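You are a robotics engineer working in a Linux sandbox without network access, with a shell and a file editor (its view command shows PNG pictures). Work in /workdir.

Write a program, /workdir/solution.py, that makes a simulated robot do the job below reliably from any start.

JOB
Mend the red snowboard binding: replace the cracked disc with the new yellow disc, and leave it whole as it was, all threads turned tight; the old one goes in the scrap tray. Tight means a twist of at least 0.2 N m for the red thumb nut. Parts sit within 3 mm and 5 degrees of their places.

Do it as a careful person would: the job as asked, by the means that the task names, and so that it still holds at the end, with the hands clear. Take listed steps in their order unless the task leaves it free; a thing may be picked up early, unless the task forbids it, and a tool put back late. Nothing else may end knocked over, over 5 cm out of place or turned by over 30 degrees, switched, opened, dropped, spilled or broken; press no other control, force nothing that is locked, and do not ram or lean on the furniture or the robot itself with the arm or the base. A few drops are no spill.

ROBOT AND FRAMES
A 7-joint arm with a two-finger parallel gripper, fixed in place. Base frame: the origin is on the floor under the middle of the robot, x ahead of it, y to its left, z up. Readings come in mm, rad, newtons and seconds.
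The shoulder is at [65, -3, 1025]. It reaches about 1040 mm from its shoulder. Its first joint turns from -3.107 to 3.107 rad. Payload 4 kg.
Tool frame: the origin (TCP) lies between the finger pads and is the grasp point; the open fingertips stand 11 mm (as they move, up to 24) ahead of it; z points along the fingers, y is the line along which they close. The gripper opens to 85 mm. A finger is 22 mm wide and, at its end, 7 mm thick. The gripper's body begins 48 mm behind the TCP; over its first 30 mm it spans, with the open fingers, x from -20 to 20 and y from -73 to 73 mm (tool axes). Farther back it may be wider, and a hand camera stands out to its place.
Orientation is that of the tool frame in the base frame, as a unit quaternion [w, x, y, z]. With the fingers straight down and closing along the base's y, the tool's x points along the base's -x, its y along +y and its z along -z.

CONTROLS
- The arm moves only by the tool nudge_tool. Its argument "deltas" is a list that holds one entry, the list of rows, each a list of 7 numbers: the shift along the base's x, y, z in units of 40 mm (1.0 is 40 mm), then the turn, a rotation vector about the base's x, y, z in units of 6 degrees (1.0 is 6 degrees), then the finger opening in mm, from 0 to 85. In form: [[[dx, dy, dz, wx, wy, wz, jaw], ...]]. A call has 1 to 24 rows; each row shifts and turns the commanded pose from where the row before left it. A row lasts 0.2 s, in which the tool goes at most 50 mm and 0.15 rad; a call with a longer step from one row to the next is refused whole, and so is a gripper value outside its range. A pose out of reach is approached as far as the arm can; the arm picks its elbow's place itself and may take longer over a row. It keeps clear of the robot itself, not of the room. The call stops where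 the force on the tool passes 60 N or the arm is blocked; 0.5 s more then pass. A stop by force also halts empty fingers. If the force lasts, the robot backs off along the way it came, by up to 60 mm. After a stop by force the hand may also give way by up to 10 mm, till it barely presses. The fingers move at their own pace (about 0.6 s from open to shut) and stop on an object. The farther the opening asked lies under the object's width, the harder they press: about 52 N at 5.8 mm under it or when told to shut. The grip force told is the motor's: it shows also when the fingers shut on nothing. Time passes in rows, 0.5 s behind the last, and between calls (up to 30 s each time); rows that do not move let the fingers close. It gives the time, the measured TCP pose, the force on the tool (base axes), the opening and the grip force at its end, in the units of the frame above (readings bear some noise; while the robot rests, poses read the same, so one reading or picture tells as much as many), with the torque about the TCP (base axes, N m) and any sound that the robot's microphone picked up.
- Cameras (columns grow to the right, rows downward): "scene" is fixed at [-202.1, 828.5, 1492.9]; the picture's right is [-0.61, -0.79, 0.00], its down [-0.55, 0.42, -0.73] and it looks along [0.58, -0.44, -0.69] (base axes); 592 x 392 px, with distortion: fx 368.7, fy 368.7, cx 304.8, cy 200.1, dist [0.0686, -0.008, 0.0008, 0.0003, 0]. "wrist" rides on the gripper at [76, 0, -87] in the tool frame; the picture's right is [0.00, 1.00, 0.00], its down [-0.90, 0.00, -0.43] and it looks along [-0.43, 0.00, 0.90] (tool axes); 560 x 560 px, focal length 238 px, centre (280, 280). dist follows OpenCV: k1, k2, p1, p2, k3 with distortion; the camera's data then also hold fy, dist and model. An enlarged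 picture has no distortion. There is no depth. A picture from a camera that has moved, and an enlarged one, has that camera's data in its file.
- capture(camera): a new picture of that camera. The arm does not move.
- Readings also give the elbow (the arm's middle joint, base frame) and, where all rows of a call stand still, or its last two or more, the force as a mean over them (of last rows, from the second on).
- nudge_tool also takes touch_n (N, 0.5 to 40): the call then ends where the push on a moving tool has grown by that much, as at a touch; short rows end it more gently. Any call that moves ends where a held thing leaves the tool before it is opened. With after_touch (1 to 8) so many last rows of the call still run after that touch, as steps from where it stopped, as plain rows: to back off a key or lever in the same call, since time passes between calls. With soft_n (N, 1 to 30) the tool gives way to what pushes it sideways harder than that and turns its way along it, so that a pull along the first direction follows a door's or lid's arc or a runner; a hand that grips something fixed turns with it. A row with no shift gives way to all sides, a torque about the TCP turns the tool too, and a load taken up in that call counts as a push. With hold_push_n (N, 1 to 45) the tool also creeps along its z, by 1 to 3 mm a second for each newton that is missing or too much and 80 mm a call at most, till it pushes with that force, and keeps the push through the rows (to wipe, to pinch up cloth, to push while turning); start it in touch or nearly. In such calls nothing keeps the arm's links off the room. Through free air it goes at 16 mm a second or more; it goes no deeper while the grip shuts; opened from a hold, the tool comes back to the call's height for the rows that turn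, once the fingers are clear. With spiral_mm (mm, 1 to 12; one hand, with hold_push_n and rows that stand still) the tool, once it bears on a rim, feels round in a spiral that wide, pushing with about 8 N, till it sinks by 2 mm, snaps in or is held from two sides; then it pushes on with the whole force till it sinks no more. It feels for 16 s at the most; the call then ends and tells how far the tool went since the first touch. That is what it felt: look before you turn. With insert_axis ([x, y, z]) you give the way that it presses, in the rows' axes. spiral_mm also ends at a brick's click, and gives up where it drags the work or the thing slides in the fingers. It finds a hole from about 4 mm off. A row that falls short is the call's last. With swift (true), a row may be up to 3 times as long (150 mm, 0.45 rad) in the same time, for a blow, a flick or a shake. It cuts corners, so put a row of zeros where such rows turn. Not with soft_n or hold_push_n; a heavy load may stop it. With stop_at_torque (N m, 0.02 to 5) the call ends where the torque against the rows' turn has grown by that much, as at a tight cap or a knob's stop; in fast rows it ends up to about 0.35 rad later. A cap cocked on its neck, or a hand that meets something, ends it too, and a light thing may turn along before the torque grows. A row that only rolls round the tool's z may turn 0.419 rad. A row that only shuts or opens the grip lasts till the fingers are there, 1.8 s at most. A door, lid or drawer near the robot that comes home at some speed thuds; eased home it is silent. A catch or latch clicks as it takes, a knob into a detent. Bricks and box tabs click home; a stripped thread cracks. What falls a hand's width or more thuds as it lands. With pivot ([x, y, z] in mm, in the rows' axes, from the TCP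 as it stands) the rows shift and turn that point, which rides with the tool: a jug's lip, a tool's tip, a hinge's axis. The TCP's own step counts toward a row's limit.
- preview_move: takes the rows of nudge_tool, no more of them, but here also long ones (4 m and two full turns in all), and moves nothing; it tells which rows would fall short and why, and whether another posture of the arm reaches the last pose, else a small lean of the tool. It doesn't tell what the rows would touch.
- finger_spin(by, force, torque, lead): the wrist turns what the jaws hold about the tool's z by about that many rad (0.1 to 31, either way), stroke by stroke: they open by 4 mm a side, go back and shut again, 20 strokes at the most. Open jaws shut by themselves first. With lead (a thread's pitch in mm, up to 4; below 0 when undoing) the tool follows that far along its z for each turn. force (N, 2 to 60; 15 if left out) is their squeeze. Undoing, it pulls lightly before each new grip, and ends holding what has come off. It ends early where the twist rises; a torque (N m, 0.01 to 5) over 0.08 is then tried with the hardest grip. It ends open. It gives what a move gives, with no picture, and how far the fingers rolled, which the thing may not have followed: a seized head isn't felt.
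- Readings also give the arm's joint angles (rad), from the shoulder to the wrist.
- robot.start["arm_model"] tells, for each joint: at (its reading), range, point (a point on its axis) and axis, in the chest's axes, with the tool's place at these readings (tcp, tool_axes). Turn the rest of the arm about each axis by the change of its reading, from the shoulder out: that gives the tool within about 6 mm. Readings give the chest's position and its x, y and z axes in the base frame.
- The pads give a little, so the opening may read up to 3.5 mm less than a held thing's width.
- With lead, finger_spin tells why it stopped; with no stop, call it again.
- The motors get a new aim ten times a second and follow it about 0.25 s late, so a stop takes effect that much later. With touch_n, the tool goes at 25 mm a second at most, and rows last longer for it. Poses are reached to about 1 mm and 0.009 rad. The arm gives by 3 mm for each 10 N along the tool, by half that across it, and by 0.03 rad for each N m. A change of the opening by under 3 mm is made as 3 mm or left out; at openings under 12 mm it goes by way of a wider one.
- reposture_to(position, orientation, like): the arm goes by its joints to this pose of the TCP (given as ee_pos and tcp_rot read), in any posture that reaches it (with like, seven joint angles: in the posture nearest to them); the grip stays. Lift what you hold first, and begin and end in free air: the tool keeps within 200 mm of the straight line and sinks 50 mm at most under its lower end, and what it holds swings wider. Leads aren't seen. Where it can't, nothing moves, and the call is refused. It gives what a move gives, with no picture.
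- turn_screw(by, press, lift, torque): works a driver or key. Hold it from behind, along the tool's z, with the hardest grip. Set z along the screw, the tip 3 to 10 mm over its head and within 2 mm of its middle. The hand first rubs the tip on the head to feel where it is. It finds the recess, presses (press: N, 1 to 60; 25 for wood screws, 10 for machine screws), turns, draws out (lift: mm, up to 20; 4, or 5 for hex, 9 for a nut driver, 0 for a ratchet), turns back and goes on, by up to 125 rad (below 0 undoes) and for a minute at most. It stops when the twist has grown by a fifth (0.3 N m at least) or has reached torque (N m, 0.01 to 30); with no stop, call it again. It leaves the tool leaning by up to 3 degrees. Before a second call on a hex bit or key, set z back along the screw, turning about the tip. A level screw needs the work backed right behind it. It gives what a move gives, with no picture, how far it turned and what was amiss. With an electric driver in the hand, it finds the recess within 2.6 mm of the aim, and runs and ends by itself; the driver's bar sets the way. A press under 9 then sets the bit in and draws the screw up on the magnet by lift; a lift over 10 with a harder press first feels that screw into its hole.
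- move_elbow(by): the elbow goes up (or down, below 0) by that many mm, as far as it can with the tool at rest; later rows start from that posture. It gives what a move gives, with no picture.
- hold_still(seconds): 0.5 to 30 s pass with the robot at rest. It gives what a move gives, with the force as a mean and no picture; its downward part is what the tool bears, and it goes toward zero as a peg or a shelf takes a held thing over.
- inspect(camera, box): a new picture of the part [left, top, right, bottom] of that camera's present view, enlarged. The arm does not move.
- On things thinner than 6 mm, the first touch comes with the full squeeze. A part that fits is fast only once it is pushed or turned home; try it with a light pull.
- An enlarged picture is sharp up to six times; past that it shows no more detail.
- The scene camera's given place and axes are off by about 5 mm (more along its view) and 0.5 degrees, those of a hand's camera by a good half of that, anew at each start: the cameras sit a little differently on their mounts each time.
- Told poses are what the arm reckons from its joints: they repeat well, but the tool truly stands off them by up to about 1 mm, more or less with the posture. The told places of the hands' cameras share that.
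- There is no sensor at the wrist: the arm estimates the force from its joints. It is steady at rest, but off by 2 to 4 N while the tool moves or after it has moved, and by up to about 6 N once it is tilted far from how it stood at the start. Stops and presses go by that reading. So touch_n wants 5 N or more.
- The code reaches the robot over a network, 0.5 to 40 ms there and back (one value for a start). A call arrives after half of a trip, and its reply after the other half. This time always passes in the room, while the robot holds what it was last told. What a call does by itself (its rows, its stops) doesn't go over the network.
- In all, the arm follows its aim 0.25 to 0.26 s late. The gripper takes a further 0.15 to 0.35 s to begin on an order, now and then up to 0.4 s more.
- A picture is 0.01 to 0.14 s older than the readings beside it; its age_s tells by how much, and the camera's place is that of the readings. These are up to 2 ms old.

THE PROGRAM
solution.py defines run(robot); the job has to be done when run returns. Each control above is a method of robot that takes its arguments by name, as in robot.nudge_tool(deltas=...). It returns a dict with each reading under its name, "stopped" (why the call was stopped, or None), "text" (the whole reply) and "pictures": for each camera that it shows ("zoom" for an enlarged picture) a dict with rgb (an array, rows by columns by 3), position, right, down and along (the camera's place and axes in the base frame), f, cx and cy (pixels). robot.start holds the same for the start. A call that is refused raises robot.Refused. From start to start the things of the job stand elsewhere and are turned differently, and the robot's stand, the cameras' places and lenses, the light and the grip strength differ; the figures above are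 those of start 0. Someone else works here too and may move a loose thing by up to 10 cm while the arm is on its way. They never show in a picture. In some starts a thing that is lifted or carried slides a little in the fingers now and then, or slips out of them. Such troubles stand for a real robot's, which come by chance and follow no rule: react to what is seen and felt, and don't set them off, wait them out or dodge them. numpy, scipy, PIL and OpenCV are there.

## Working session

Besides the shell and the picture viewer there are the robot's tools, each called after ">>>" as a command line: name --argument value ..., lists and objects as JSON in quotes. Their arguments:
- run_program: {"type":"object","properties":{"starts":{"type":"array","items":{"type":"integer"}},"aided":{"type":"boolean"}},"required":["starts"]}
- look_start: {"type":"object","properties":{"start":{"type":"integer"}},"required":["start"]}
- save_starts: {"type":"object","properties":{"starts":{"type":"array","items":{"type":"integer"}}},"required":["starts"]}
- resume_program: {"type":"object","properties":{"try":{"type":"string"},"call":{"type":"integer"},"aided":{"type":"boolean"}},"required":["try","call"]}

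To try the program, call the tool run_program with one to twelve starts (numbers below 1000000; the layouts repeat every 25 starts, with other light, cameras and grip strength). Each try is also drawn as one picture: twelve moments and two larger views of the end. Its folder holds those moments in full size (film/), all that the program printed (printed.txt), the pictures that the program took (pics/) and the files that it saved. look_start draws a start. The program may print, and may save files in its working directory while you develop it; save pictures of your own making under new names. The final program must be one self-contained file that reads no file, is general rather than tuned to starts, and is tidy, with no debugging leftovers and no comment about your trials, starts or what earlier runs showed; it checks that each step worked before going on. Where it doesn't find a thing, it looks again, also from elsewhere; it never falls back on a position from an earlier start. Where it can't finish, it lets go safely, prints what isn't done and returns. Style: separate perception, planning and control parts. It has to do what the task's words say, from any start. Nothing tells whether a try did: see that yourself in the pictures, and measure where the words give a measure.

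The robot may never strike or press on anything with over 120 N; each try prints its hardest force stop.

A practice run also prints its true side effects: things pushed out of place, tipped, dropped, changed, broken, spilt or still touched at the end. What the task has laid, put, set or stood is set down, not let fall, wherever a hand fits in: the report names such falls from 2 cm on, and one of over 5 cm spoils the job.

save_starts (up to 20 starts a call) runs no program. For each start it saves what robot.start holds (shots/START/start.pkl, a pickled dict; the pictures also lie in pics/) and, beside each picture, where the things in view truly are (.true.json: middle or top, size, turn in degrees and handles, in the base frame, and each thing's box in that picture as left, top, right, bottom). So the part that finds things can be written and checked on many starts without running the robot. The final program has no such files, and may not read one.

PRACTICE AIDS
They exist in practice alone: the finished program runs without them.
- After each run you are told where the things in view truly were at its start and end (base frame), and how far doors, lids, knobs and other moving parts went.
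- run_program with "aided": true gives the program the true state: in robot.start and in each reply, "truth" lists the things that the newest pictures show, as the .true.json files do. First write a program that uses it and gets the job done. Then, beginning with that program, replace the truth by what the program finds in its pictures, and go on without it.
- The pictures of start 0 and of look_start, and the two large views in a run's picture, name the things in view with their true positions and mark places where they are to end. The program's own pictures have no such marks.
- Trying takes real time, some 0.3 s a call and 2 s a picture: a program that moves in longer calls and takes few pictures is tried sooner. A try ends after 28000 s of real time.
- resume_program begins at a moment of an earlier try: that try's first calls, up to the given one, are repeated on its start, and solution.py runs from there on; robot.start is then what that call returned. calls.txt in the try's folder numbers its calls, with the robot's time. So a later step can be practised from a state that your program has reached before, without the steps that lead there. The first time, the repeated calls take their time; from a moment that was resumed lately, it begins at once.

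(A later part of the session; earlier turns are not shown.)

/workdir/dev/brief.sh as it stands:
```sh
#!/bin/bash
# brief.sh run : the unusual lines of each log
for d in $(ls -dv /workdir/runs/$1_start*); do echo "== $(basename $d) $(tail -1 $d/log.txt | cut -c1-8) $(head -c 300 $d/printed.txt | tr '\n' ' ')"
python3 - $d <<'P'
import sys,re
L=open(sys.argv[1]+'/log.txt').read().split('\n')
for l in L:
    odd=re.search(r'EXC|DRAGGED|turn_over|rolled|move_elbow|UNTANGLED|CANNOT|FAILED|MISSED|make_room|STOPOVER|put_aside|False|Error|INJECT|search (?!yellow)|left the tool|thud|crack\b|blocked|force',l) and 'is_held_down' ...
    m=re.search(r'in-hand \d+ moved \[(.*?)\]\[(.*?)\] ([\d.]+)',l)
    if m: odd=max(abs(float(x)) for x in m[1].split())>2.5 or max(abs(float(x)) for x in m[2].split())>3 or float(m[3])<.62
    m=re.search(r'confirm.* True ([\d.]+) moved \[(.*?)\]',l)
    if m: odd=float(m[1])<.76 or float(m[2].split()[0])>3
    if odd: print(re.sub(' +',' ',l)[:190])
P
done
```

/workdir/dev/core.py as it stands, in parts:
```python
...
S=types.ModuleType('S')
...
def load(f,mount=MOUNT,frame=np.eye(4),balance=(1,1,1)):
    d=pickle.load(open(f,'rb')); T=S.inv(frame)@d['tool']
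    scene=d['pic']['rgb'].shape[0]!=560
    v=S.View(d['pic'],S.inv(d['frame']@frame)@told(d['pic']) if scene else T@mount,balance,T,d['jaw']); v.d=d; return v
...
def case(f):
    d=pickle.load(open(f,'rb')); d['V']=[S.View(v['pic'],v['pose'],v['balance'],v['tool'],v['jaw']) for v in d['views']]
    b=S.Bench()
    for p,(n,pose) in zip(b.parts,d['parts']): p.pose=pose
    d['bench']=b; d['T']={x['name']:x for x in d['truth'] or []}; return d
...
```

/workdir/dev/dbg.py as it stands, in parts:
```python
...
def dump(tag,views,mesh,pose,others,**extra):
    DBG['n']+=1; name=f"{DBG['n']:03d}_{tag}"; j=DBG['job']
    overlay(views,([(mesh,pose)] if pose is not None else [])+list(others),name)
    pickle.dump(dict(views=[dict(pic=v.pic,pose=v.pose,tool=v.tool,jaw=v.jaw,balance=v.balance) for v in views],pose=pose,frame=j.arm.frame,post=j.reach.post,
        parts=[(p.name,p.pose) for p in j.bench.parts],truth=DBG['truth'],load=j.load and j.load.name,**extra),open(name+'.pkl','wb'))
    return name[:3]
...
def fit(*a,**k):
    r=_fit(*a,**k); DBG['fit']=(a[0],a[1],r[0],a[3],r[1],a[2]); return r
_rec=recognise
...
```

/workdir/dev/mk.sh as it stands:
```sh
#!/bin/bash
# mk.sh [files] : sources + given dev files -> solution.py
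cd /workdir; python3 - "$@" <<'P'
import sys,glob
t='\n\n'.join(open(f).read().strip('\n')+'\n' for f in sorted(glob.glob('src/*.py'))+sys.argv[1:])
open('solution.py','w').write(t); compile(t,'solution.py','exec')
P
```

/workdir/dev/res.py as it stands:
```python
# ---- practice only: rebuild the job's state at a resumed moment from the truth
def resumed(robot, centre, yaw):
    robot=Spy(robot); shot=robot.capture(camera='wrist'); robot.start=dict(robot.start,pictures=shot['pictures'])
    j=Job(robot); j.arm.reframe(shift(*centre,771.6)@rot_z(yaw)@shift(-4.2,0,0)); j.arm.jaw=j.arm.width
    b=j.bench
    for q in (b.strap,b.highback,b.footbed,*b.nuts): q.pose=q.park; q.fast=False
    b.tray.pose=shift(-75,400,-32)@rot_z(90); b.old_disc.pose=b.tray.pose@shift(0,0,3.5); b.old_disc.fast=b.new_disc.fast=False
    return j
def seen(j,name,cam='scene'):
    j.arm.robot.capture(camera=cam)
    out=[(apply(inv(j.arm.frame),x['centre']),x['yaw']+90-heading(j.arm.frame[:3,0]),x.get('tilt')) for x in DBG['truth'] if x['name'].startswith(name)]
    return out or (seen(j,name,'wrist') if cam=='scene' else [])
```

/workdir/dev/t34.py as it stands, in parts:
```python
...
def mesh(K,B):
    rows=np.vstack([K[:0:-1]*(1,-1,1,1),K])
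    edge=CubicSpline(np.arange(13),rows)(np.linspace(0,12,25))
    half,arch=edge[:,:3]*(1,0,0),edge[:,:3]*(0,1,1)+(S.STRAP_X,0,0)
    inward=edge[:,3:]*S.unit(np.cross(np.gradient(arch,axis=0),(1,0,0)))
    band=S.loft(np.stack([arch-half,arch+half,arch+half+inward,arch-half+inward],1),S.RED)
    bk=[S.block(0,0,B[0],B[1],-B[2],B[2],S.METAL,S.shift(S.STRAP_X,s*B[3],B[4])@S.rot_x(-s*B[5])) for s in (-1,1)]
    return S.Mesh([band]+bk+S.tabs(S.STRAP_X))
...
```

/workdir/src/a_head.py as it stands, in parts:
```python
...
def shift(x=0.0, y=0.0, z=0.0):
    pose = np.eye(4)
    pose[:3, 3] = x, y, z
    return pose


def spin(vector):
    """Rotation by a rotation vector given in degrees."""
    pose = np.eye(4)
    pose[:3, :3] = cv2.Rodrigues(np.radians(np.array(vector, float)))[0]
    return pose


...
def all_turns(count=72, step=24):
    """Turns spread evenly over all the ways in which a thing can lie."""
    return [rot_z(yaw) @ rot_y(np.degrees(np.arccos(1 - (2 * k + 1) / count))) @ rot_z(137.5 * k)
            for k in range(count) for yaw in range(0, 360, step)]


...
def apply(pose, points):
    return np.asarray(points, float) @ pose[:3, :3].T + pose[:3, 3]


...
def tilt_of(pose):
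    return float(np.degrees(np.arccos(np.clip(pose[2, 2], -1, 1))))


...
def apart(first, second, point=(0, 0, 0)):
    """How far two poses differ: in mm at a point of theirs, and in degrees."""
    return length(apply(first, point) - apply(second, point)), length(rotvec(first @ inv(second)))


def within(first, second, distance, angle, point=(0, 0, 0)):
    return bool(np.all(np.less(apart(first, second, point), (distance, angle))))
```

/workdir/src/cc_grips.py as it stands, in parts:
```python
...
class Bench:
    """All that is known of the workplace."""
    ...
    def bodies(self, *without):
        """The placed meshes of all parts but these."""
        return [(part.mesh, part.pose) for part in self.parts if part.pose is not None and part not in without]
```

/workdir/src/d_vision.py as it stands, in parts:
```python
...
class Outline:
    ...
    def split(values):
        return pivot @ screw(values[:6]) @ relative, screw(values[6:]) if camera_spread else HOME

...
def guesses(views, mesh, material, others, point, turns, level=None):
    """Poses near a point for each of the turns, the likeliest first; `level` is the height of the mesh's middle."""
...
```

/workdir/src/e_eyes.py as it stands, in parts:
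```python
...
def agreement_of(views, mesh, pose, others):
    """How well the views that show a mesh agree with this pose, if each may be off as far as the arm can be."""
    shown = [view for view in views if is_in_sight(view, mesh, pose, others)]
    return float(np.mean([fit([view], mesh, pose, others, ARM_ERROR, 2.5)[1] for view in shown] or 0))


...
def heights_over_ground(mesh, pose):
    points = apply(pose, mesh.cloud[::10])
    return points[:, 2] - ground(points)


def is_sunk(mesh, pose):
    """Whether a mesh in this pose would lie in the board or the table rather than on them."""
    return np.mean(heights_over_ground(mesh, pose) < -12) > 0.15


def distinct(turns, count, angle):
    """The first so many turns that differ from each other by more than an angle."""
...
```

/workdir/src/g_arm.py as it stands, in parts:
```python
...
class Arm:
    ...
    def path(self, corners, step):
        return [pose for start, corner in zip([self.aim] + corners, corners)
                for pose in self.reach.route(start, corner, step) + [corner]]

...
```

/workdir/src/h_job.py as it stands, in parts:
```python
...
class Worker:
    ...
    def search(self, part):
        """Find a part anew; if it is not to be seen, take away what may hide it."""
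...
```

View /workdir/runs/039_start22/003_rec.jpg

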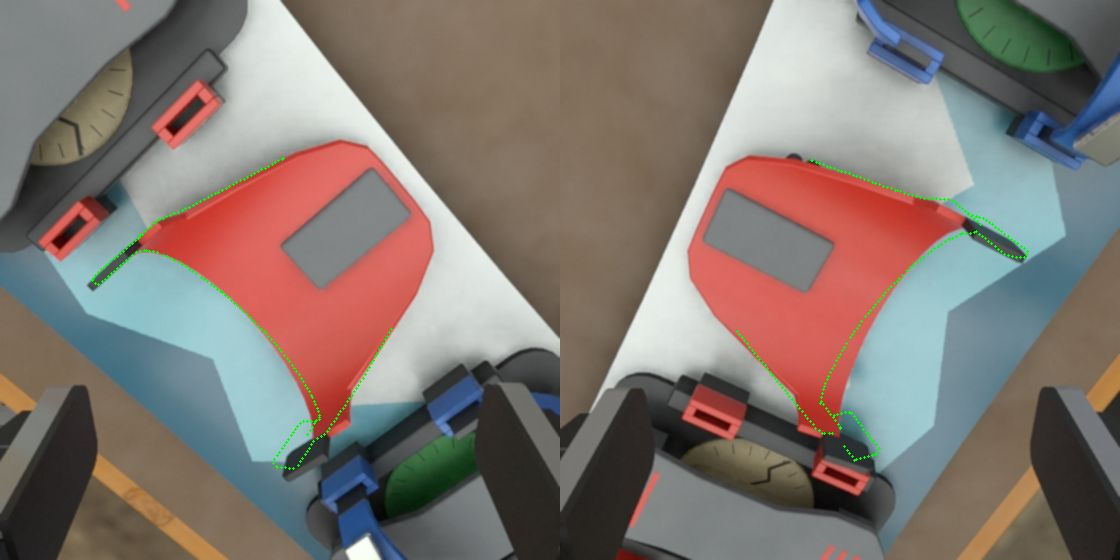

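```bash
cd /workdir; cat dev/core.py; cat dev/t37.py | head -40
```

```text
import sys, types, glob, pickle
sys.path.insert(0,'/workdir/dev')
import numpy as np, cv2
np.set_printoptions(suppress=True, precision=2, linewidth=200)
S=types.ModuleType('S')
exec(compile(''.join(open(f).read() for f in sorted(glob.glob('/workdir/src/*.py'))),'S','exec'),S.__dict__)
def draw(view, bodies, scale=1, outl=None, hand=False):
    im=(255*(np.clip(view.image[...,:3],0,255)/255)**.75).astype(np.uint8)
    im=cv2.resize(im,None,fx=scale,fy=scale,interpolation=cv2.INTER_CUBIC)
    cov=S.Cover(view,list(bodies)+view.hand())
    for m,p in bodies:
        o=S.Outline(view,m,p,cov)
        for q,h in zip(o.pixels,o.hued): cv2.circle(im,tuple(((q+.5)*scale-.5).round().astype(int).tolist()),1 if scale>1 else 0,(0,255,0) if h else (0,255,255),-1)
    if hand:
        g=np.stack(np.meshgrid(np.arange(0,560,5),np.arange(0,560,5)),-1).reshape(-1,2)
        for q in g[cov.first(g)[1]==S.HAND]: cv2.circle(im,tuple((q*scale).astype(int).tolist()),0,(255,0,255),-1)
    return im
def sheet(ims, cols=3, f='/workdir/pics/m.png'):
    h=max(i.shape[0] for i in ims); w=max(i.shape[1] for i in ims)
    W=np.zeros((h*((len(ims)+cols-1)//cols),w*cols,3),np.uint8)
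    for k,i in enumerate(ims): W[(k//cols)*h:(k//cols)*h+i.shape[0],(k%cols)*w:(k%cols)*w+i.shape[1]]=i
    cv2.imwrite(f,W[...,::-1])

MOUNT=np.eye(4); MOUNT[:3,:3]=np.array([[0,1,0],[-.9029,0,-.4299],[-.4299,0,.9029]]).T; MOUNT[:3,3]=76.3,0,-86.8
def told(pic):
    C=np.eye(4); C[:3,:3]=np.array([pic['right'],pic['down'],pic['along']]).T; C[:3,3]=pic['position']; return C
def load(f,mount=MOUNT,frame=np.eye(4),balance=(1,1,1)):
    d=pickle.load(open(f,'rb')); T=S.inv(frame)@d['tool']
    scene=d['pic']['rgb'].shape[0]!=560
    v=S.View(d['pic'],S.inv(d['frame']@frame)@told(d['pic']) if scene else T@mount,balance,T,d['jaw']); v.d=d; return v
def pp(P): return f"{P[:3,3].round(2)} {S.rotvec(P).round(2)}"
def case(f):
    d=pickle.load(open(f,'rb')); d['V']=[S.View(v['pic'],v['pose'],v['balance'],v['tool'],v['jaw']) for v in d['views']]
    b=S.Bench()
    for p,(n,pose) in zip(b.parts,d['parts']): p.pose=pose
    d['bench']=b; d['T']={x['name']:x for x in d['truth'] or []}; return d
def agree_im(d, mesh=None, k=0):
    b=d['bench']; v=d['V'][k]; pose=d['pose']
    part=min((p for p in b.parts[1:] if p.pose is not None),key=lambda p:np.abs(p.pose-pose).sum()+(0 if mesh is None or p.name==mesh else 1e6))
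    cov=S.Cover(v,[(part.mesh,pose)]+b.bodies(part)+v.hand()); w=max(3.0,v.scale(S.apply(pose,part.mesh.middle)))
    o=S.Outline(v,part.mesh,pose,cov).search(w); ok=o.found&(np.abs(o.misses(S.inv(v.pose)@pose))<w/2)
    im=np.ascontiguousarray((255*(np.clip(v.image[...,:3],0,255)/255)**.8).astype(np.uint8))
    for q,g,h in zip(o.pixels,ok,o.hued):
        if h: cv2.circle(im,tuple(q.round().astype(int).tolist()),1 if g else 2,(0,255,0) if g else (0,0,255),-1)
    return im
from core import *
b=S.Bench(); p=b.strap; P=S.Planner(b,S.Reach(np.array([-622,-72,254.])))
pose=S.shift(335.7,-166.8,5.9)@S.spin((-3.2,-77,-3.6)); p.pose=pose; room=P.room(p)
itself=S.Room([(p.mesh,S.HOME)])
for x in (5,8,10):
  for z in (26,33,42):
    G=S.wall_grips([((S.STRAP_X+x,62.5,z),(0,1,0),3.6)])
    G=[g for g in G if P.suits(room,p,pose,g)]
    for g in G:
        hit=[]
        for back,jaw in ((0,g.width+8),(0,g.opening),(15,g.opening)):
            h=P.hand(jaw); d=itself.tree.query(S.apply(S.backed(g.pose,back),h))[0]; hit.append((d.min().round(1),h[d.argmin()].round()))
        print(x,z,round(S.tilt_of(pose@g.pose@S.DOWNWARD)),hit)
```

```bash
cd /workdir/dev; cat > t39.py <<'P'
from core import *
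import time
d=case('/workdir/runs/039_start22/003_rec.pkl'); b=d['bench']; m=b.highback.mesh; V=d['V']; pt=d['point']
true=S.shift(-62.8,-146.3,84.5)@S.spin((-2.7,81.1,-2.8)); others=b.bodies(b.highback)
R=lambda p:S.shift(*-p[:3,3])@p
print('true middle',S.apply(true,m.middle),'point',pt,'radius',m.radius)
g=S.guesses(V,m,S.RED,others,pt,[R(true)]); print('true likeness',g[0][0],S.apply(g[0][1],m.middle),S.is_sunk(m,g[0][1]))
turns=S.all_turns()
for keep, step in ((24, 12), (16, 8), (10, 5),(8,0)):
    G=S.guesses(V,m,S.RED,others,pt,turns)
    G.sort(key=lambda g:S.is_sunk(m,g[1]))
    near=[(i,round(s,2),round(S.apart(p,true)[1]),bool(S.is_sunk(m,p)),S.apply(p,m.middle).round()) for i,(s,p) in enumerate(G) if S.apart(p,true)[1]<22]
    print(len(G),'top',[(round(s,2),round(S.apart(p,true)[1])) for s,p in G[:8]],'\n  near',near[:5])
    best=S.distinct([R(p) for s,p in G],keep,2*step or 15)
    turns = best + [S.spin(step * axis) @ turn for turn in best for axis in np.vstack([np.eye(3), -np.eye(3)])]
for t in best:
    s,p=S.guesses(V,m,S.RED,others,pt,[t])[0]; q,a,_=S.fit(V,m,p,others,S.ANYHOW,m.radius/8+2)
    print(round(s,2),np.round(S.apart(p,true,m.middle)),'->',np.round(S.apart(q,true,m.middle)),round(a,2),round(S.agreement_of(V,m,q,others),2),S.is_sunk(m,q))
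P
python3 t39.py
```

```text
true middle [  24.22 -150.27   28.93] point [  11.82 -150.15    4.99] radius 95.28553143053776
true likeness 0.8652161955833435 [  21.48 -149.15   24.37] False
1080 top [(0.82, 123), (0.82, 165), (0.81, 176), (0.81, 126), (0.8, 179), (0.8, 110), (0.79, 124), (0.79, 171)] 
  near [(587, 0.87, 7, True, array([  22., -149.,   16.])), (595, 0.82, 19, True, array([  12., -147.,   10.]))]
168 top [(0.82, 123), (0.82, 165), (0.82, 176), (0.81, 122), (0.81, 124), (0.81, 166), (0.81, 123), (0.81, 176)] 
  near []
112 top [(0.83, 158), (0.82, 168), (0.82, 122), (0.82, 123), (0.82, 165), (0.82, 115), (0.82, 176), (0.82, 123)] 
  near []
70 top [(0.83, 166), (0.83, 158), (0.83, 172), (0.82, 168), (0.82, 118), (0.82, 168), (0.82, 157), (0.82, 120)] 
  near []
0.83 [ 21. 166.] -> [  7. 180.] 0.42 0.44 False
0.82 [ 15. 118.] -> [  8. 119.] 0.23 0.25 False
0.82 [ 10. 178.] -> [  7. 180.] 0.41 0.42 False
0.82 [ 13. 116.] -> [ 33. 136.] 0.28 0.28 True
0.82 [ 15. 118.] -> [ 19. 114.] 0.22 0.25 False
0.81 [  7. 122.] -> [  8. 119.] 0.25 0.27 False
```

```bash
cd /workdir/dev; cat > t40.py <<'P'
from core import *
import re,os,time
from functools import partial
def vec(s): return np.array(s.split(),float)
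cases=[]
for lg in sorted(glob.glob('/workdir/runs/0*/log.txt')):
    stack=[]
    for l in open(lg):
        m=re.search(r'\]\s+search (.*)$',l)
        if m: stack=[(m[1].strip(),[])]
        m=re.search(r'recognise (\d+) \[(.*?)\]',l)
        if m and stack: stack[0][1].append((m[1],vec(m[2])))
        m=re.search(r'found \[(.*?)\]\[(.*?)\]',l)
        if m and stack:
            name,recs=stack.pop(); true=S.shift(*vec(m[1]))@S.spin(vec(m[2]))
            part=next((p for p in S.Bench().parts if p.name==name),None) if False else None
            if S.tilt_of(true)>25:
                seen=set()
                for n,pt in recs:
                    if tuple(pt) not in seen: seen.add(tuple(pt)); cases.append((os.path.dirname(lg)+f'/{n}_rec.pkl',name,pt,true))
B=S.Bench(); P={p.name:p for p in B.parts}
cases=[c for c in cases if c[1] in P and np.linalg.norm((S.apply(c[3],P[c[1]].mesh.middle)-c[2])[:2])<0.6*P[c[1]].mesh.radius+10 and os.path.exists(c[0])]
import collections; print(collections.Counter(c[1] for c in cases))
pickle.dump(cases,open('/tmp/fallen.pkl','wb'))
P
python3 t40.py
cat > t41.py <<'P'
from core import *
import time
from functools import partial
cases=[c for c in pickle.load(open('/tmp/fallen.pkl','rb')) if c[1] in('highback','strap','footbed')]
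def depth(m,p): return -np.percentile(S.heights_over_ground(m,p),15)
RULES={'hard12':lambda s,dp:(dp>12,-s),'hard25':lambda s,dp:(dp>25,-s),'soft':lambda s,dp:(0,max(dp-4,0)/300-s)}
tot={k:0 for k in RULES}; n=0
for f,name,_,true in cases[::-1]:
    try: d=case(f); pt=d['point']
    except Exception as e: continue
    b=d['bench']; part=next(p for p in b.parts if p.name==name); m=part.mesh; V=d['V']; others=b.bodies(part)
    if S.agreement_of(V,m,S.fit(V,m,true,others,S.ANYHOW,4)[0],others)<0.72: print(f[14:],name,'truth does not agree',flush=True); continue
    cache={}; fits={}
    def G(turns):
        new=[t for t in turns if t[:3,:3].round(4).tobytes() not in cache]
        for s,p in (S.guesses(V,m,S.RED,others,pt,new) if new else []): cache[p[:3,:3].round(4).tobytes()]=(s,p,depth(m,p))
        return [cache[t[:3,:3].round(4).tobytes()] for t in turns]
    out=[]
    for k,rule in RULES.items():
        def likeliest(turns,count,angle):
            g=sorted(G(turns),key=lambda g:rule(g[0],g[2])); return S.distinct([S.shift(*-p[:3,3])@p for _,p,_ in g],count,angle)
        turns=S.all_turns()
        for keep, step in ((24, 12), (16, 8), (10, 5)):
            best=likeliest(turns,keep,2*step)
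            turns = best + [S.spin(step * axis) @ turn for turn in best for axis in np.vstack([np.eye(3), -np.eye(3)])]
        res=[]
        for s,p,_ in G(likeliest(turns,8,15)):
            key=p.round(3).tobytes()
            if key not in fits:
                q=S.fit(V,m,p,others,S.ANYHOW,m.radius/8+2)[0]; fits[key]=q,S.agreement_of(V,m,q,others)
            res.append(fits[key])
        q,a=max(res,key=lambda r:r[1]); ok=any(S.within(q@t,true,6,8,m.middle) for t in part.twins) and a>.7 and not S.is_sunk(m,q)
        tot[k]+=ok; out.append(f"{k} {'ok' if ok else 'BAD'} {a:.2f}")
    n+=1; print(f[14:],name,round(S.tilt_of(true)),out,n,tot,flush=True)
P
nohup nice -n 15 python3 t41.py > /tmp/t41.log 2>&1 &
cd /workdir; python3 dev/mkr.py runs/038_start223/016_spots.pkl "b.highback.pose=shift(-77,-124,0); b.highback.fast=False; b.strap.fast=False; j.search(b.highback)" "take off the highback" "note how"
```

```text
Counter({'strap': 41, 'highback': 24, 'thumb nut': 9, 'cracked disc': 5, 'footbed': 4, 'yellow disc': 1})
```

>>> resume_program --try "038_start223" --call 88 --aided true

```text
start 223: the program ran to its end; ended at 1219 s after 751 calls; force stops 0; side effects: none; picture: runs/040_start223/film.png
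truly, at the start (base frame, mm): red baseplate middle [346.0, 388.0, 788.0], turned -45.0 degrees; yellow disc middle [165.0, 695.0, 748.0], turned -133.0 degrees; red-striped footbed middle [346.0, 389.0, 792.0], turned -45.0 degrees; red highback middle [391.0, 434.0, 849.0], turned -45.0 degrees; red strap middle [318.0, 361.0, 829.0], turned -45.0 degrees; cracked disc middle [343.0, 385.0, 781.0], turned -45.0 degrees; bind scrap top [7.0, 615.0, 744.0], turned -45.0 degrees; blue strap middle [544.0, 134.0, 829.0], turned -45.0 degrees; blue highback middle [617.0, 207.0, 849.0], turned -45.0 degrees; blue-striped footbed middle [572.0, 162.0, 792.0], turned -45.0 degrees; green disc middle [569.0, 159.0, 781.0], turned -45.0 degrees; blue baseplate middle [572.0, 162.0, 788.0], turned -45.0 degrees
truly, at the end (base frame, mm): red baseplate middle [346.0, 388.0, 788.0], turned -45.0 degrees; yellow disc middle [165.0, 695.0, 748.0], turned -133.0 degrees; red thumb nut middle [325.0, 368.0, 794.0], turned -45.0 degrees; red thumb nut middle [361.0, 403.0, 794.0], turned -45.0 degrees; red-striped footbed middle [251.0, 480.0, 786.0], turned -45.0 degrees; red highback middle [398.0, 214.0, 815.0], turned -45.0 degrees; red strap middle [101.0, 652.0, 779.0], turned -74.0 degrees; cracked disc middle [343.0, 385.0, 781.0], turned -45.0 degrees; bind scrap top [7.0, 615.0, 744.0], turned -45.0 degrees; leaflet middle [326.0, 772.0, 785.0], turned -56.0 degrees; scrap tray middle [7.0, 615.0, 752.0], turned -45.0 degrees
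done
```

```bash
cd /workdir; dev/brief.sh 040 | grep -v -E 'move_elbow|fingers rolled'; cat /tmp/t41.log | cut -c1-200
```

```text
== 040_start223 [1219]   done 
[116] search highback
[130] STOPOVER highback [-80.2 -74.7 84. ][ 28.4 76.6 -27.3] -> ('[-12.9 -35.4 83.3][ 68.4 56.7 -75.8]', '[ 27. -62.5 42.6][161.8 0. 78.9]', 2) 7s
[130] make_room highback
[166] confirm strap 005 False 0.0 moved [2.8 5.2] [ 103.7 -165.4 -18.1][ 0.1 0.1 -5.3] TRUTH-err [-204.9 -0.2 53.7] dyaw -12.9 tilt 0.1/79
[166] search strap
[188] take False cost 8 p=[186.3 -34.3 121. ] l=[-57. -30.] f=-62 F=[-2. -2. 2.] w=85.0 goal [ 17.7 104.9 -18.2][ 0. 0. -60.]
[188] STOPOVER strap [ 336.3 -145.6 7.1][ 8.6 -78. 10.5] -> ('[ 17.7 104.9 -18.2][ 0. 0. -60.]', '[-16.2 60. 57.7][ 5.5 -119.7 -9.5]', 13) 13s
[244] in-hand 011 moved [ 2.5 1.9 -0.3][ 4.3 -4.5 0.2] 0.94
[281] confirm strap 016 False 0.08 moved [11.7 5.5] [ 10.9 105.9 5.6][ 0.2 -0.4 -54.6] TRUTH-err [-13.8 5.7 13.2] dyaw 32.2 tilt 0.4/56
[294] confirm strap 017 False 0.04 moved [9.9 9.2] [ 15.6 105.3 5.6][ 0.2 -0.4 -50.8] TRUTH-err [-26.6 0.1 11.2] dyaw 30.2 tilt 0.4/77
[294] search strap
[305] set_down FAILED p=[ 26.7 146. 159.5] l=[-2. -5.] f=-29 F=[1. 1. 1.] w=84.6
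[305] STOPOVER strap [32.4 75.2 71.7][-66. -51.4 -67.9] -> ('[-17.7 165.1 -18.2][ 0. 0. 120.]', '[-16.2 60. 57.7][ 5.5 -119.7 -9.5]', 4) 9s
[354] in-hand 023 moved [ 3. 1.4 -0.8][ 4.3 -5.2 0.5] 0.93
[365] in-hand 024 moved [ 1.6 -0.7 0.1][-2.5 -3.1 -0.5] 0.96
[371] in-hand 025 moved [-0.8 1. 0.4][ 2.1 -0.7 7.1] 0.92
[376] in-hand 026 moved [-0.1 0.3 0.1][ 0.6 -0.8 4.8] 0.91
[381] in-hand 027 moved [ 1.2 -0.1 -0.3][-0.3 -4.4 4. ] 0.9
[388] confirm strap 028 False 0.09 moved [4.8 3.2] [ -9.7 167. -2.5][ -1.5 -9. 113.2] TRUTH-err [-15.9 22. 27. ] dyaw 33.1 tilt 7.7/88
[397] confirm strap 029 False 0.03 moved [14.9 6.6] [ 1.7 173.7 -2.5][ -0.9 -9.4 123. ] TRUTH-err [-15.9 22. 27. ] dyaw 33.1 tilt 7.7/88
[397] search strap
[410] set_down FAILED p=[ 20.7 70. 159.8] l=[-4. -5.] f=-37 F=[-0. 2. -0.] w=85.0
[410] STOPOVER strap [ 18.4 167.2 56.3][ 55.8 -78.8 75.1] -> ('[-30.3 152.3 -18.2][ 0. 0. 150.]', '[-15.3 -60.3 55.8][ -6. -111.7 8.9]', 13) 10s
[456] in-hand 035 moved [ 1.2 -0.6 -0.6][-1. -3.4 -0.6] 0.93
[484] confirm strap 040 False 0.21 moved [5.1 0.1] [-36.2 152.5 -13.4][ -0.4 -0.4 149.7] TRUTH-err [-11.1 9.9 10.9] dyaw -5.0 tilt 0.4/55
[492] confirm strap 041 False 0.03 moved [9. 2.4] [-27.6 143.2 -13. ][ -0.3 -0.3 152.1] TRUTH-err [-11.1 9.9 10.9] dyaw -5.0 tilt 0.4/55
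[492] search strap
[505] set_down FAILED p=[ 45.6 92.1 159.1] l=[-3. -5.] f=-36 F=[-1. 1. 1.] w=84.6
[505] STOPOVER strap [-50.1 153.4 29.4][ 72.8 -21.5 140.2] -> ('[-30.3 152.3 -18.2][ 0. 0. 150.]', '[-15.3 -60.3 55.8][ -6. -111.7 8.9]', 9) 12s
[566] confirm strap 050 True 0.85 moved [3.3 1.5] [-28.4 152.2 -16.7][ 1.9 -0.3 149.7] TRUTH-err [ 1.8 -0.6 -0.8] dyaw 0.1 tilt 1.4/3
[575] UNTANGLED [ 80. 22. -48. 76. 42. 31. -132.] p=[-187.1 571.4 498.4] l=[ 57. -25.] f=-36 F=[-3. -1. -4.] w=61.6
[609] in-hand 054 moved [-0.1 0. -0.3][ 0.2 10.3 0.5] 0.97
[614] in-hand 055 moved [-0.3 -0. -0.4][ 0.3 11.1 0. ] 0.98
[618] in-hand 056 moved [-0.2 0. -0.8][ 0.1 12.3 -0.1] 0.97
[621] set_down FAILED p=[ 12.7 143. 124.9] l=[-10. 18.] f=30 F=[2. 0. 0.] w=62.0
[646] in-hand 061 moved [-0.2 -0. -0.3][ 0. 9.5 -0.1] 0.97
[651] in-hand 062 moved [-0.4 -0. -0.6][ 0.1 11.5 0. ] 0.98
[655] in-hand 063 moved [-0.3 0. -0.9][ 0.1 12.1 -0.2] 0.97
[659] set_down FAILED p=[ 13.2 142.8 125.2] l=[-10. 17.] f=30 F=[1. 1. 0.] w=62.0
[680] in-hand 068 moved [-0. 0. -0.3][0.1 9.5 0.1] 0.97
[684] in-hand 069 moved [-0.5 -0.1 -0.6][ 0.3 11. 0.1] 0.98
[688] in-hand 070 moved [-0.2 -0.1 -0.7][ 0.2 11.4 0.1] 0.97
[692] set_down FAILED p=[ 12.8 142.8 124.3] l=[-10. 17.] f=30 F=[1. 2. 2.] w=62.0
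[721] STOPOVER highback [-80.2 -74.7 84. ][ 28.4 76.6 -27.3] -> ('[-12.9 -35.4 83.3][ 68.4 56.7 -75.8]', '[ 30.1 -62.5 45.6][171.2 0. 55.6]', 1) 5s
[732] confirm highback 077 True 0.73 moved [0.4 0.8] [-80.7 -74.3 83.8][ 29.2 76.1 -27.3] TRUTH-err [-0.7 0.8 0.6] dyaw 24.8 tilt 80.6/81
[761] STOPOVER highback [-11.7 -37. 83.7][ 69.1 55.9 -76. ] -> ('[ 152.7 -160. -35.5][ 0. 0. 180.]', '[36.1 62.5 48.3][ 0. 168. 0.]', 4) 5s
[855] STOPOVER footbed [0. 0. 0.][0. 0. 0.] -> None 0s
[855] make_room footbed
[913] in-hand 101 moved [-0.5 -0. -1.3][ 0.5 4.9 -0.1] 0.94
[918] in-hand 102 moved [27.1 0.1 28.1][ 0.1 56.1 0.8] 0.93
[923] confirm footbed 103 False 0.46 moved [0.7 0.9] [ 58.2 136.9 -16.5][ 0.4 -56.6 1.7] TRUTH-err [ 34. 0.9 -31.3] dyaw 0.6 tilt 56.6/10
[926] confirm footbed 104 False 0.48 moved [1.2 0.6] [ 57.7 136.9 -16.4][ 0.3 -56.5 1.3] TRUTH-err [ 34. 0.9 -31.3] dyaw 0.6 tilt 56.6/10
[926] search footbed
[979] set_down FAILED p=[ 66.5 161. 175.4] l=[ 5. -2.] f=76 F=[-0. 0. -1.] w=85.0
[1037] in-hand 116 moved [-0.5 -0.1 -0.7][ 0.3 6.8 -0. ] 0.93
[1042] in-hand 117 moved [-0.8 -0.4 -1.6][0.2 6.6 0.3] 0.93
[1046] set_down FAILED p=[ 16.6 134. 83.8] l=[0. 9.] f=-0 F=[ 1. 2. -0.] w=74.1
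[1048] confirm footbed 119 False 0.64 moved [0.7 0.7] [ 0.6 135.6 9.1][ 0.1 -4.5 -0.2] TRUTH-err [-0.3 1. 1.7] dyaw 0.0 tilt 5.2/8
[1048] search footbed
[1159] in-hand 130 moved [-0.1 0. -0.1][-0.2 3.2 0. ] 0.94
[1164] in-hand 131 moved [-0.4 -0.3 -1.6][0.3 4.5 0.5] 0.92
[1167] confirm footbed 132 False 0.37 moved [5.3 0.8] [ -0.6 130.6 6.2][ 0.3 -4.8 -0.5] TRUTH-err [ 2.3 3.3 12.3] dyaw -0.1 tilt 4.0/0
[1171] confirm footbed 133 False 0.52 moved [1.9 0.5] [ 2.5 133.6 6.7][ 0.3 -4. 0. ] TRUTH-err [ 2.3 3.3 12.3] dyaw -0.1 tilt 4.0/0
[1171] search footbed
039_start22/148_rec.pkl strap 80 ['hard12 ok 0.90', 'hard25 ok 0.90', 'soft ok 0.90'] 1 {'hard12': 1, 'hard25': 1, 'soft': 1}
039_start22/136_rec.pkl strap 82 ['hard12 ok 0.97', 'hard25 ok 0.97', 'soft ok 0.97'] 2 {'hard12': 2, 'hard25': 2, 'soft': 2}
039_start22/130_rec.pkl strap 79 ['hard12 ok 0.93', 'hard25 ok 0.93', 'soft ok 0.93'] 3 {'hard12': 3, 'hard25': 3, 'soft': 3}
039_start22/118_rec.pkl strap 79 ['hard12 ok 0.92', 'hard25 ok 0.92', 'soft ok 0.92'] 4 {'hard12': 4, 'hard25': 4, 'soft': 4}
039_start22/106_rec.pkl strap 79 ['hard12 ok 0.93', 'hard25 ok 0.93', 'soft ok 0.93'] 5 {'hard12': 5, 'hard25': 5, 'soft': 5}
039_start22/094_rec.pkl strap 79 ['hard12 ok 0.95', 'hard25 ok 0.95', 'soft ok 0.95'] 6 {'hard12': 6, 'hard25': 6, 'soft': 6}
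039_start22/079_rec.pkl highback 81 ['hard12 ok 0.92', 'hard25 ok 0.92', 'soft ok 0.92'] 7 {'hard12': 7, 'hard25': 7, 'soft': 7}
039_start22/074_rec.pkl highback 81 ['hard12 ok 0.91', 'hard25 ok 0.91', 'soft ok 0.91'] 8 {'hard12': 8, 'hard25': 8, 'soft': 8}
039_start22/054_rec.pkl strap 79 ['hard12 ok 0.96', 'hard25 ok 0.96', 'soft ok 0.96'] 9 {'hard12': 9, 'hard25': 9, 'soft': 9}
039_start22/045_rec.pkl strap 89 ['hard12 ok 0.96', 'hard25 ok 0.96', 'soft ok 0.96'] 10 {'hard12': 10, 'hard25': 10, 'soft': 10}
039_start22/040_rec.pkl strap 89 ['hard12 ok 0.95', 'hard25 ok 0.95', 'soft ok 0.95'] 11 {'hard12': 11, 'hard25': 11, 'soft': 11}
039_start22/023_rec.pkl strap 78 ['hard12 ok 0.97', 'hard25 ok 0.97', 'soft ok 0.97'] 12 {'hard12': 12, 'hard25': 12, 'soft': 12}
039_start22/018_rec.pkl highback 81 ['hard12 ok 0.89', 'hard25 ok 0.89', 'soft ok 0.89'] 13 {'hard12': 13, 'hard25': 13, 'soft': 13}
039_start22/002_rec.pkl highback 81 ['hard12 BAD 0.44', 'hard25 ok 0.88', 'soft ok 0.88'] 14 {'hard12': 13, 'hard25': 14, 'soft': 14}
038_start223/048_rec.pkl strap 76 ['hard12 ok 0.97', 'hard25 ok 0.97', 'soft ok 0.97'] 15 {'hard12': 14, 'hard25': 15, 'soft': 15}
038_start223/022_rec.pkl strap 76 ['hard12 ok 0.96', 'hard25 ok 0.96', 'soft ok 0.96'] 16 {'hard12': 15, 'hard25': 16, 'soft': 16}
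038_start223/017_rec.pkl highback 81 ['hard12 ok 0.95', 'hard25 ok 0.95', 'soft ok 0.95'] 17 {'hard12': 16, 'hard25': 17, 'soft': 17}
036_start8/017_rec.pkl highback 80 ['hard12 ok 0.85', 'hard25 ok 0.84', 'soft ok 0.85'] 18 {'hard12': 17, 'hard25': 18, 'soft': 18}
036_start10/068_rec.pkl highback 81 ['hard12 ok 0.95', 'hard25 ok 0.95', 'soft ok 0.95'] 19 {'hard12': 18, 'hard25': 19, 'soft': 19}
035_start22/026_rec.pkl strap 77 ['hard12 ok 0.97', 'hard25 ok 0.97', 'soft ok 0.97'] 20 {'hard12': 19, 'hard25': 20, 'soft': 20}
035_start22/021_rec.pkl strap 77 ['hard12 ok 0.96', 'hard25 ok 0.96', 'soft ok 0.96'] 21 {'hard12': 20, 'hard25': 21, 'soft': 21}
035_start22/016_rec.pkl highback 81 ['hard12 ok 0.89', 'hard25 ok 0.89', 'soft ok 0.89'] 22 {'hard12': 21, 'hard25': 22, 'soft': 22}
035_start117/019_rec.pkl highback 81 ['hard12 ok 0.94', 'hard25 ok 0.94', 'soft ok 0.94'] 23 {'hard12': 22, 'hard25': 23, 'soft': 23}
035_start114/082_rec.pkl strap 76 ['hard12 ok 0.96', 'hard25 ok 0.96', 'soft ok 0.96'] 24 {'hard12': 23, 'hard25': 24, 'soft': 24}
035_start114/066_rec.pkl strap truth does not agree
022_start9/016_rec.pkl highback 81 ['hard12 ok 0.93', 'hard25 ok 0.93', 'soft ok 0.93'] 25 {'hard12': 24, 'hard25': 25, 'soft': 25}
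022_start8/085_rec.pkl strap 81 ['hard12 ok 0.97', 'hard25 ok 0.97', 'soft ok 0.97'] 26 {'hard12': 25, 'hard25': 26, 'soft': 26}
022_start8/028_rec.pkl highback 81 ['hard12 ok 0.92', 'hard25 ok 0.93', 'soft ok 0.93'] 27 {'hard12': 26, 'hard25': 27, 'soft': 27}
022_start8/020_rec.pkl highback 81 ['hard12 ok 0.88', 'hard25 ok 0.87', 'soft ok 0.88'] 28 {'hard12': 27, 'hard25': 28, 'soft': 28}
022_start7/099_rec.pkl strap 51 ['hard12 ok 0.95', 'hard25 ok 0.95', 'soft ok 0.95'] 29 {'hard12': 28, 'hard25': 29, 'soft': 29}
022_start7/095_rec.pkl strap 51 ['hard12 ok 0.96', 'hard25 ok 0.96', 'soft ok 0.96'] 30 {'hard12': 29, 'hard25': 30, 'soft': 30}
022_start7/092_rec.pkl strap 51 ['hard12 ok 0.96', 'hard25 ok 0.96', 'soft ok 0.96'] 31 {'hard12': 30, 'hard25': 31, 'soft': 31}
022_start7/088_rec.pkl strap 51 ['hard12 ok 0.96', 'hard25 ok 0.96', 'soft ok 0.96'] 32 {'hard12': 31, 'hard25': 32, 'soft': 32}
022_start7/085_rec.pkl strap 51 ['hard12 ok 0.96', 'hard25 ok 0.96', 'soft ok 0.96'] 33 {'hard12': 32, 'hard25': 33, 'soft': 33}
022_start7/081_rec.pkl strap 51 ['hard12 ok 0.95', 'hard25 ok 0.95', 'soft ok 0.95'] 34 {'hard12': 33, 'hard25': 34, 'soft': 34}
022_start6/088_rec.pkl strap 76 ['hard12 ok 0.94', 'hard25 ok 0.94', 'soft ok 0.94'] 35 {'hard12': 34, 'hard25': 35, 'soft': 35}
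022_start6/076_rec.pkl highback 81 ['hard12 ok 0.93', 'hard25 ok 0.93', 'soft ok 0.93'] 36 {'hard12': 35, 'hard25': 36, 'soft': 36}
022_start6/030_rec.pkl footbed 26 ['hard12 ok 0.93', 'hard25 ok 0.93', 'soft ok 0.93'] 37 {'hard12': 36, 'hard25': 37, 'soft': 37}
022_start6/025_rec.pkl footbed 26 ['hard12 BAD 0.58', 'hard25 BAD 0.54', 'soft BAD 0.62'] 38 {'hard12': 36, 'hard25': 37, 'soft': 37}
022_start6/021_rec.pkl footbed 26 ['hard12 BAD 0.46', 'hard25 BAD 0.67', 'soft BAD 0.46'] 39 {'hard12': 36, 'hard25': 37, 'soft': 37}
022_start5/016_rec.pkl highback 81 ['hard12 ok 0.92', 'hard25 ok 0.92', 'soft ok 0.92'] 40 {'hard12': 37, 'hard25': 38, 'soft': 38}
022_start11/094_rec.pkl strap 76 ['hard12 ok 0.96', 'hard25 ok 0.96', 'soft ok 0.96'] 41 {'hard12': 38, 'hard25': 39, 'soft': 39}
022_start11/016_rec.pkl highback 81 ['hard12 ok 0.92', 'hard25 ok 0.92', 'soft ok 0.92'] 42 {'hard12': 39, 'hard25': 40, 'soft': 40}
022_start1/119_rec.pkl strap 176 ['hard12 ok 0.95', 'hard25 ok 0.95', 'soft ok 0.95'] 43 {'hard12': 40, 'hard25': 41, 'soft': 41}
022_start1/098_rec.pkl strap 175 ['hard12 ok 0.96', 'hard25 ok 0.96', 'soft ok 0.96'] 44 {'hard12': 41, 'hard25': 42, 'soft': 42}
022_start1/082_rec.pkl highback 81 ['hard12 ok 0.90', 'hard25 ok 0.90', 'soft ok 0.90'] 45 {'hard12': 42, 'hard25': 43, 'soft': 43}
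022_start1/074_rec.pkl highback 81 ['hard12 ok 0.88', 'hard25 ok 0.88', 'soft ok 0.88'] 46 {'hard12': 43, 'hard25': 44, 'soft': 44}
022_start0/039_rec.pkl footbed 26 ['hard12 ok 0.91', 'hard25 ok 0.91', 'soft ok 0.91'] 47 {'hard12': 44, 'hard25': 45, 'soft': 45}
022_start0/019_rec.pkl highback 81 ['hard12 ok 0.95', 'hard25 ok 0.95', 'soft ok 0.95'] 48 {'hard12': 45, 'hard25': 46, 'soft': 46}
021_start5/149_rec.pkl highback 81 ['hard12 ok 0.90', 'hard25 ok 0.90', 'soft ok 0.90'] 49 {'hard12': 46, 'hard25': 47, 'soft': 47}
021_start5/126_rec.pkl highback 81 ['hard12 ok 0.90', 'hard25 ok 0.90', 'soft ok 0.90'] 50 {'hard12': 47, 'hard25': 48, 'soft': 48}
021_start5/057_rec.pkl highback 81 ['hard12 ok 0.92', 'hard25 ok 0.92', 'soft ok 0.92'] 51 {'hard12': 48, 'hard25': 49, 'soft': 49}
021_start5/038_rec.pkl highback 81 ['hard12 ok 0.92', 'hard25 ok 0.92', 'soft ok 0.92'] 52 {'hard12': 49, 'hard25': 50, 'soft': 50}
021_start5/016_rec.pkl highback 81 ['hard12 ok 0.91', 'hard25 ok 0.91', 'soft ok 0.91'] 53 {'hard12': 50, 'hard25': 51, 'soft': 51}
021_start4/016_rec.pkl highback 81 ['hard12 ok 0.91', 'hard25 ok 0.91', 'soft ok 0.91'] 54 {'hard12': 51, 'hard25': 52, 'soft': 52}
021_start2/058_rec.pkl strap 52 ['hard12 ok 0.97', 'hard25 ok 0.97', 'soft ok 0.97'] 55 {'hard12': 52, 'hard25': 53, 'soft': 53}
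021_start2/055_rec.pkl strap 52 ['hard12 ok 0.96', 'hard25 ok 0.96', 'soft ok 0.96'] 56 {'hard12': 53, 'hard25': 54, 'soft': 54}
021_start2/051_rec.pkl strap 52 ['hard12 ok 0.96', 'hard25 ok 0.96', 'soft ok 0.96'] 57 {'hard12': 54, 'hard25': 55, 'soft': 55}
021_start2/048_rec.pkl strap 52 ['hard12 ok 0.96', 'hard25 ok 0.96', 'soft ok 0.96'] 58 {'hard12': 55, 'hard25': 56, 'soft': 56}
```

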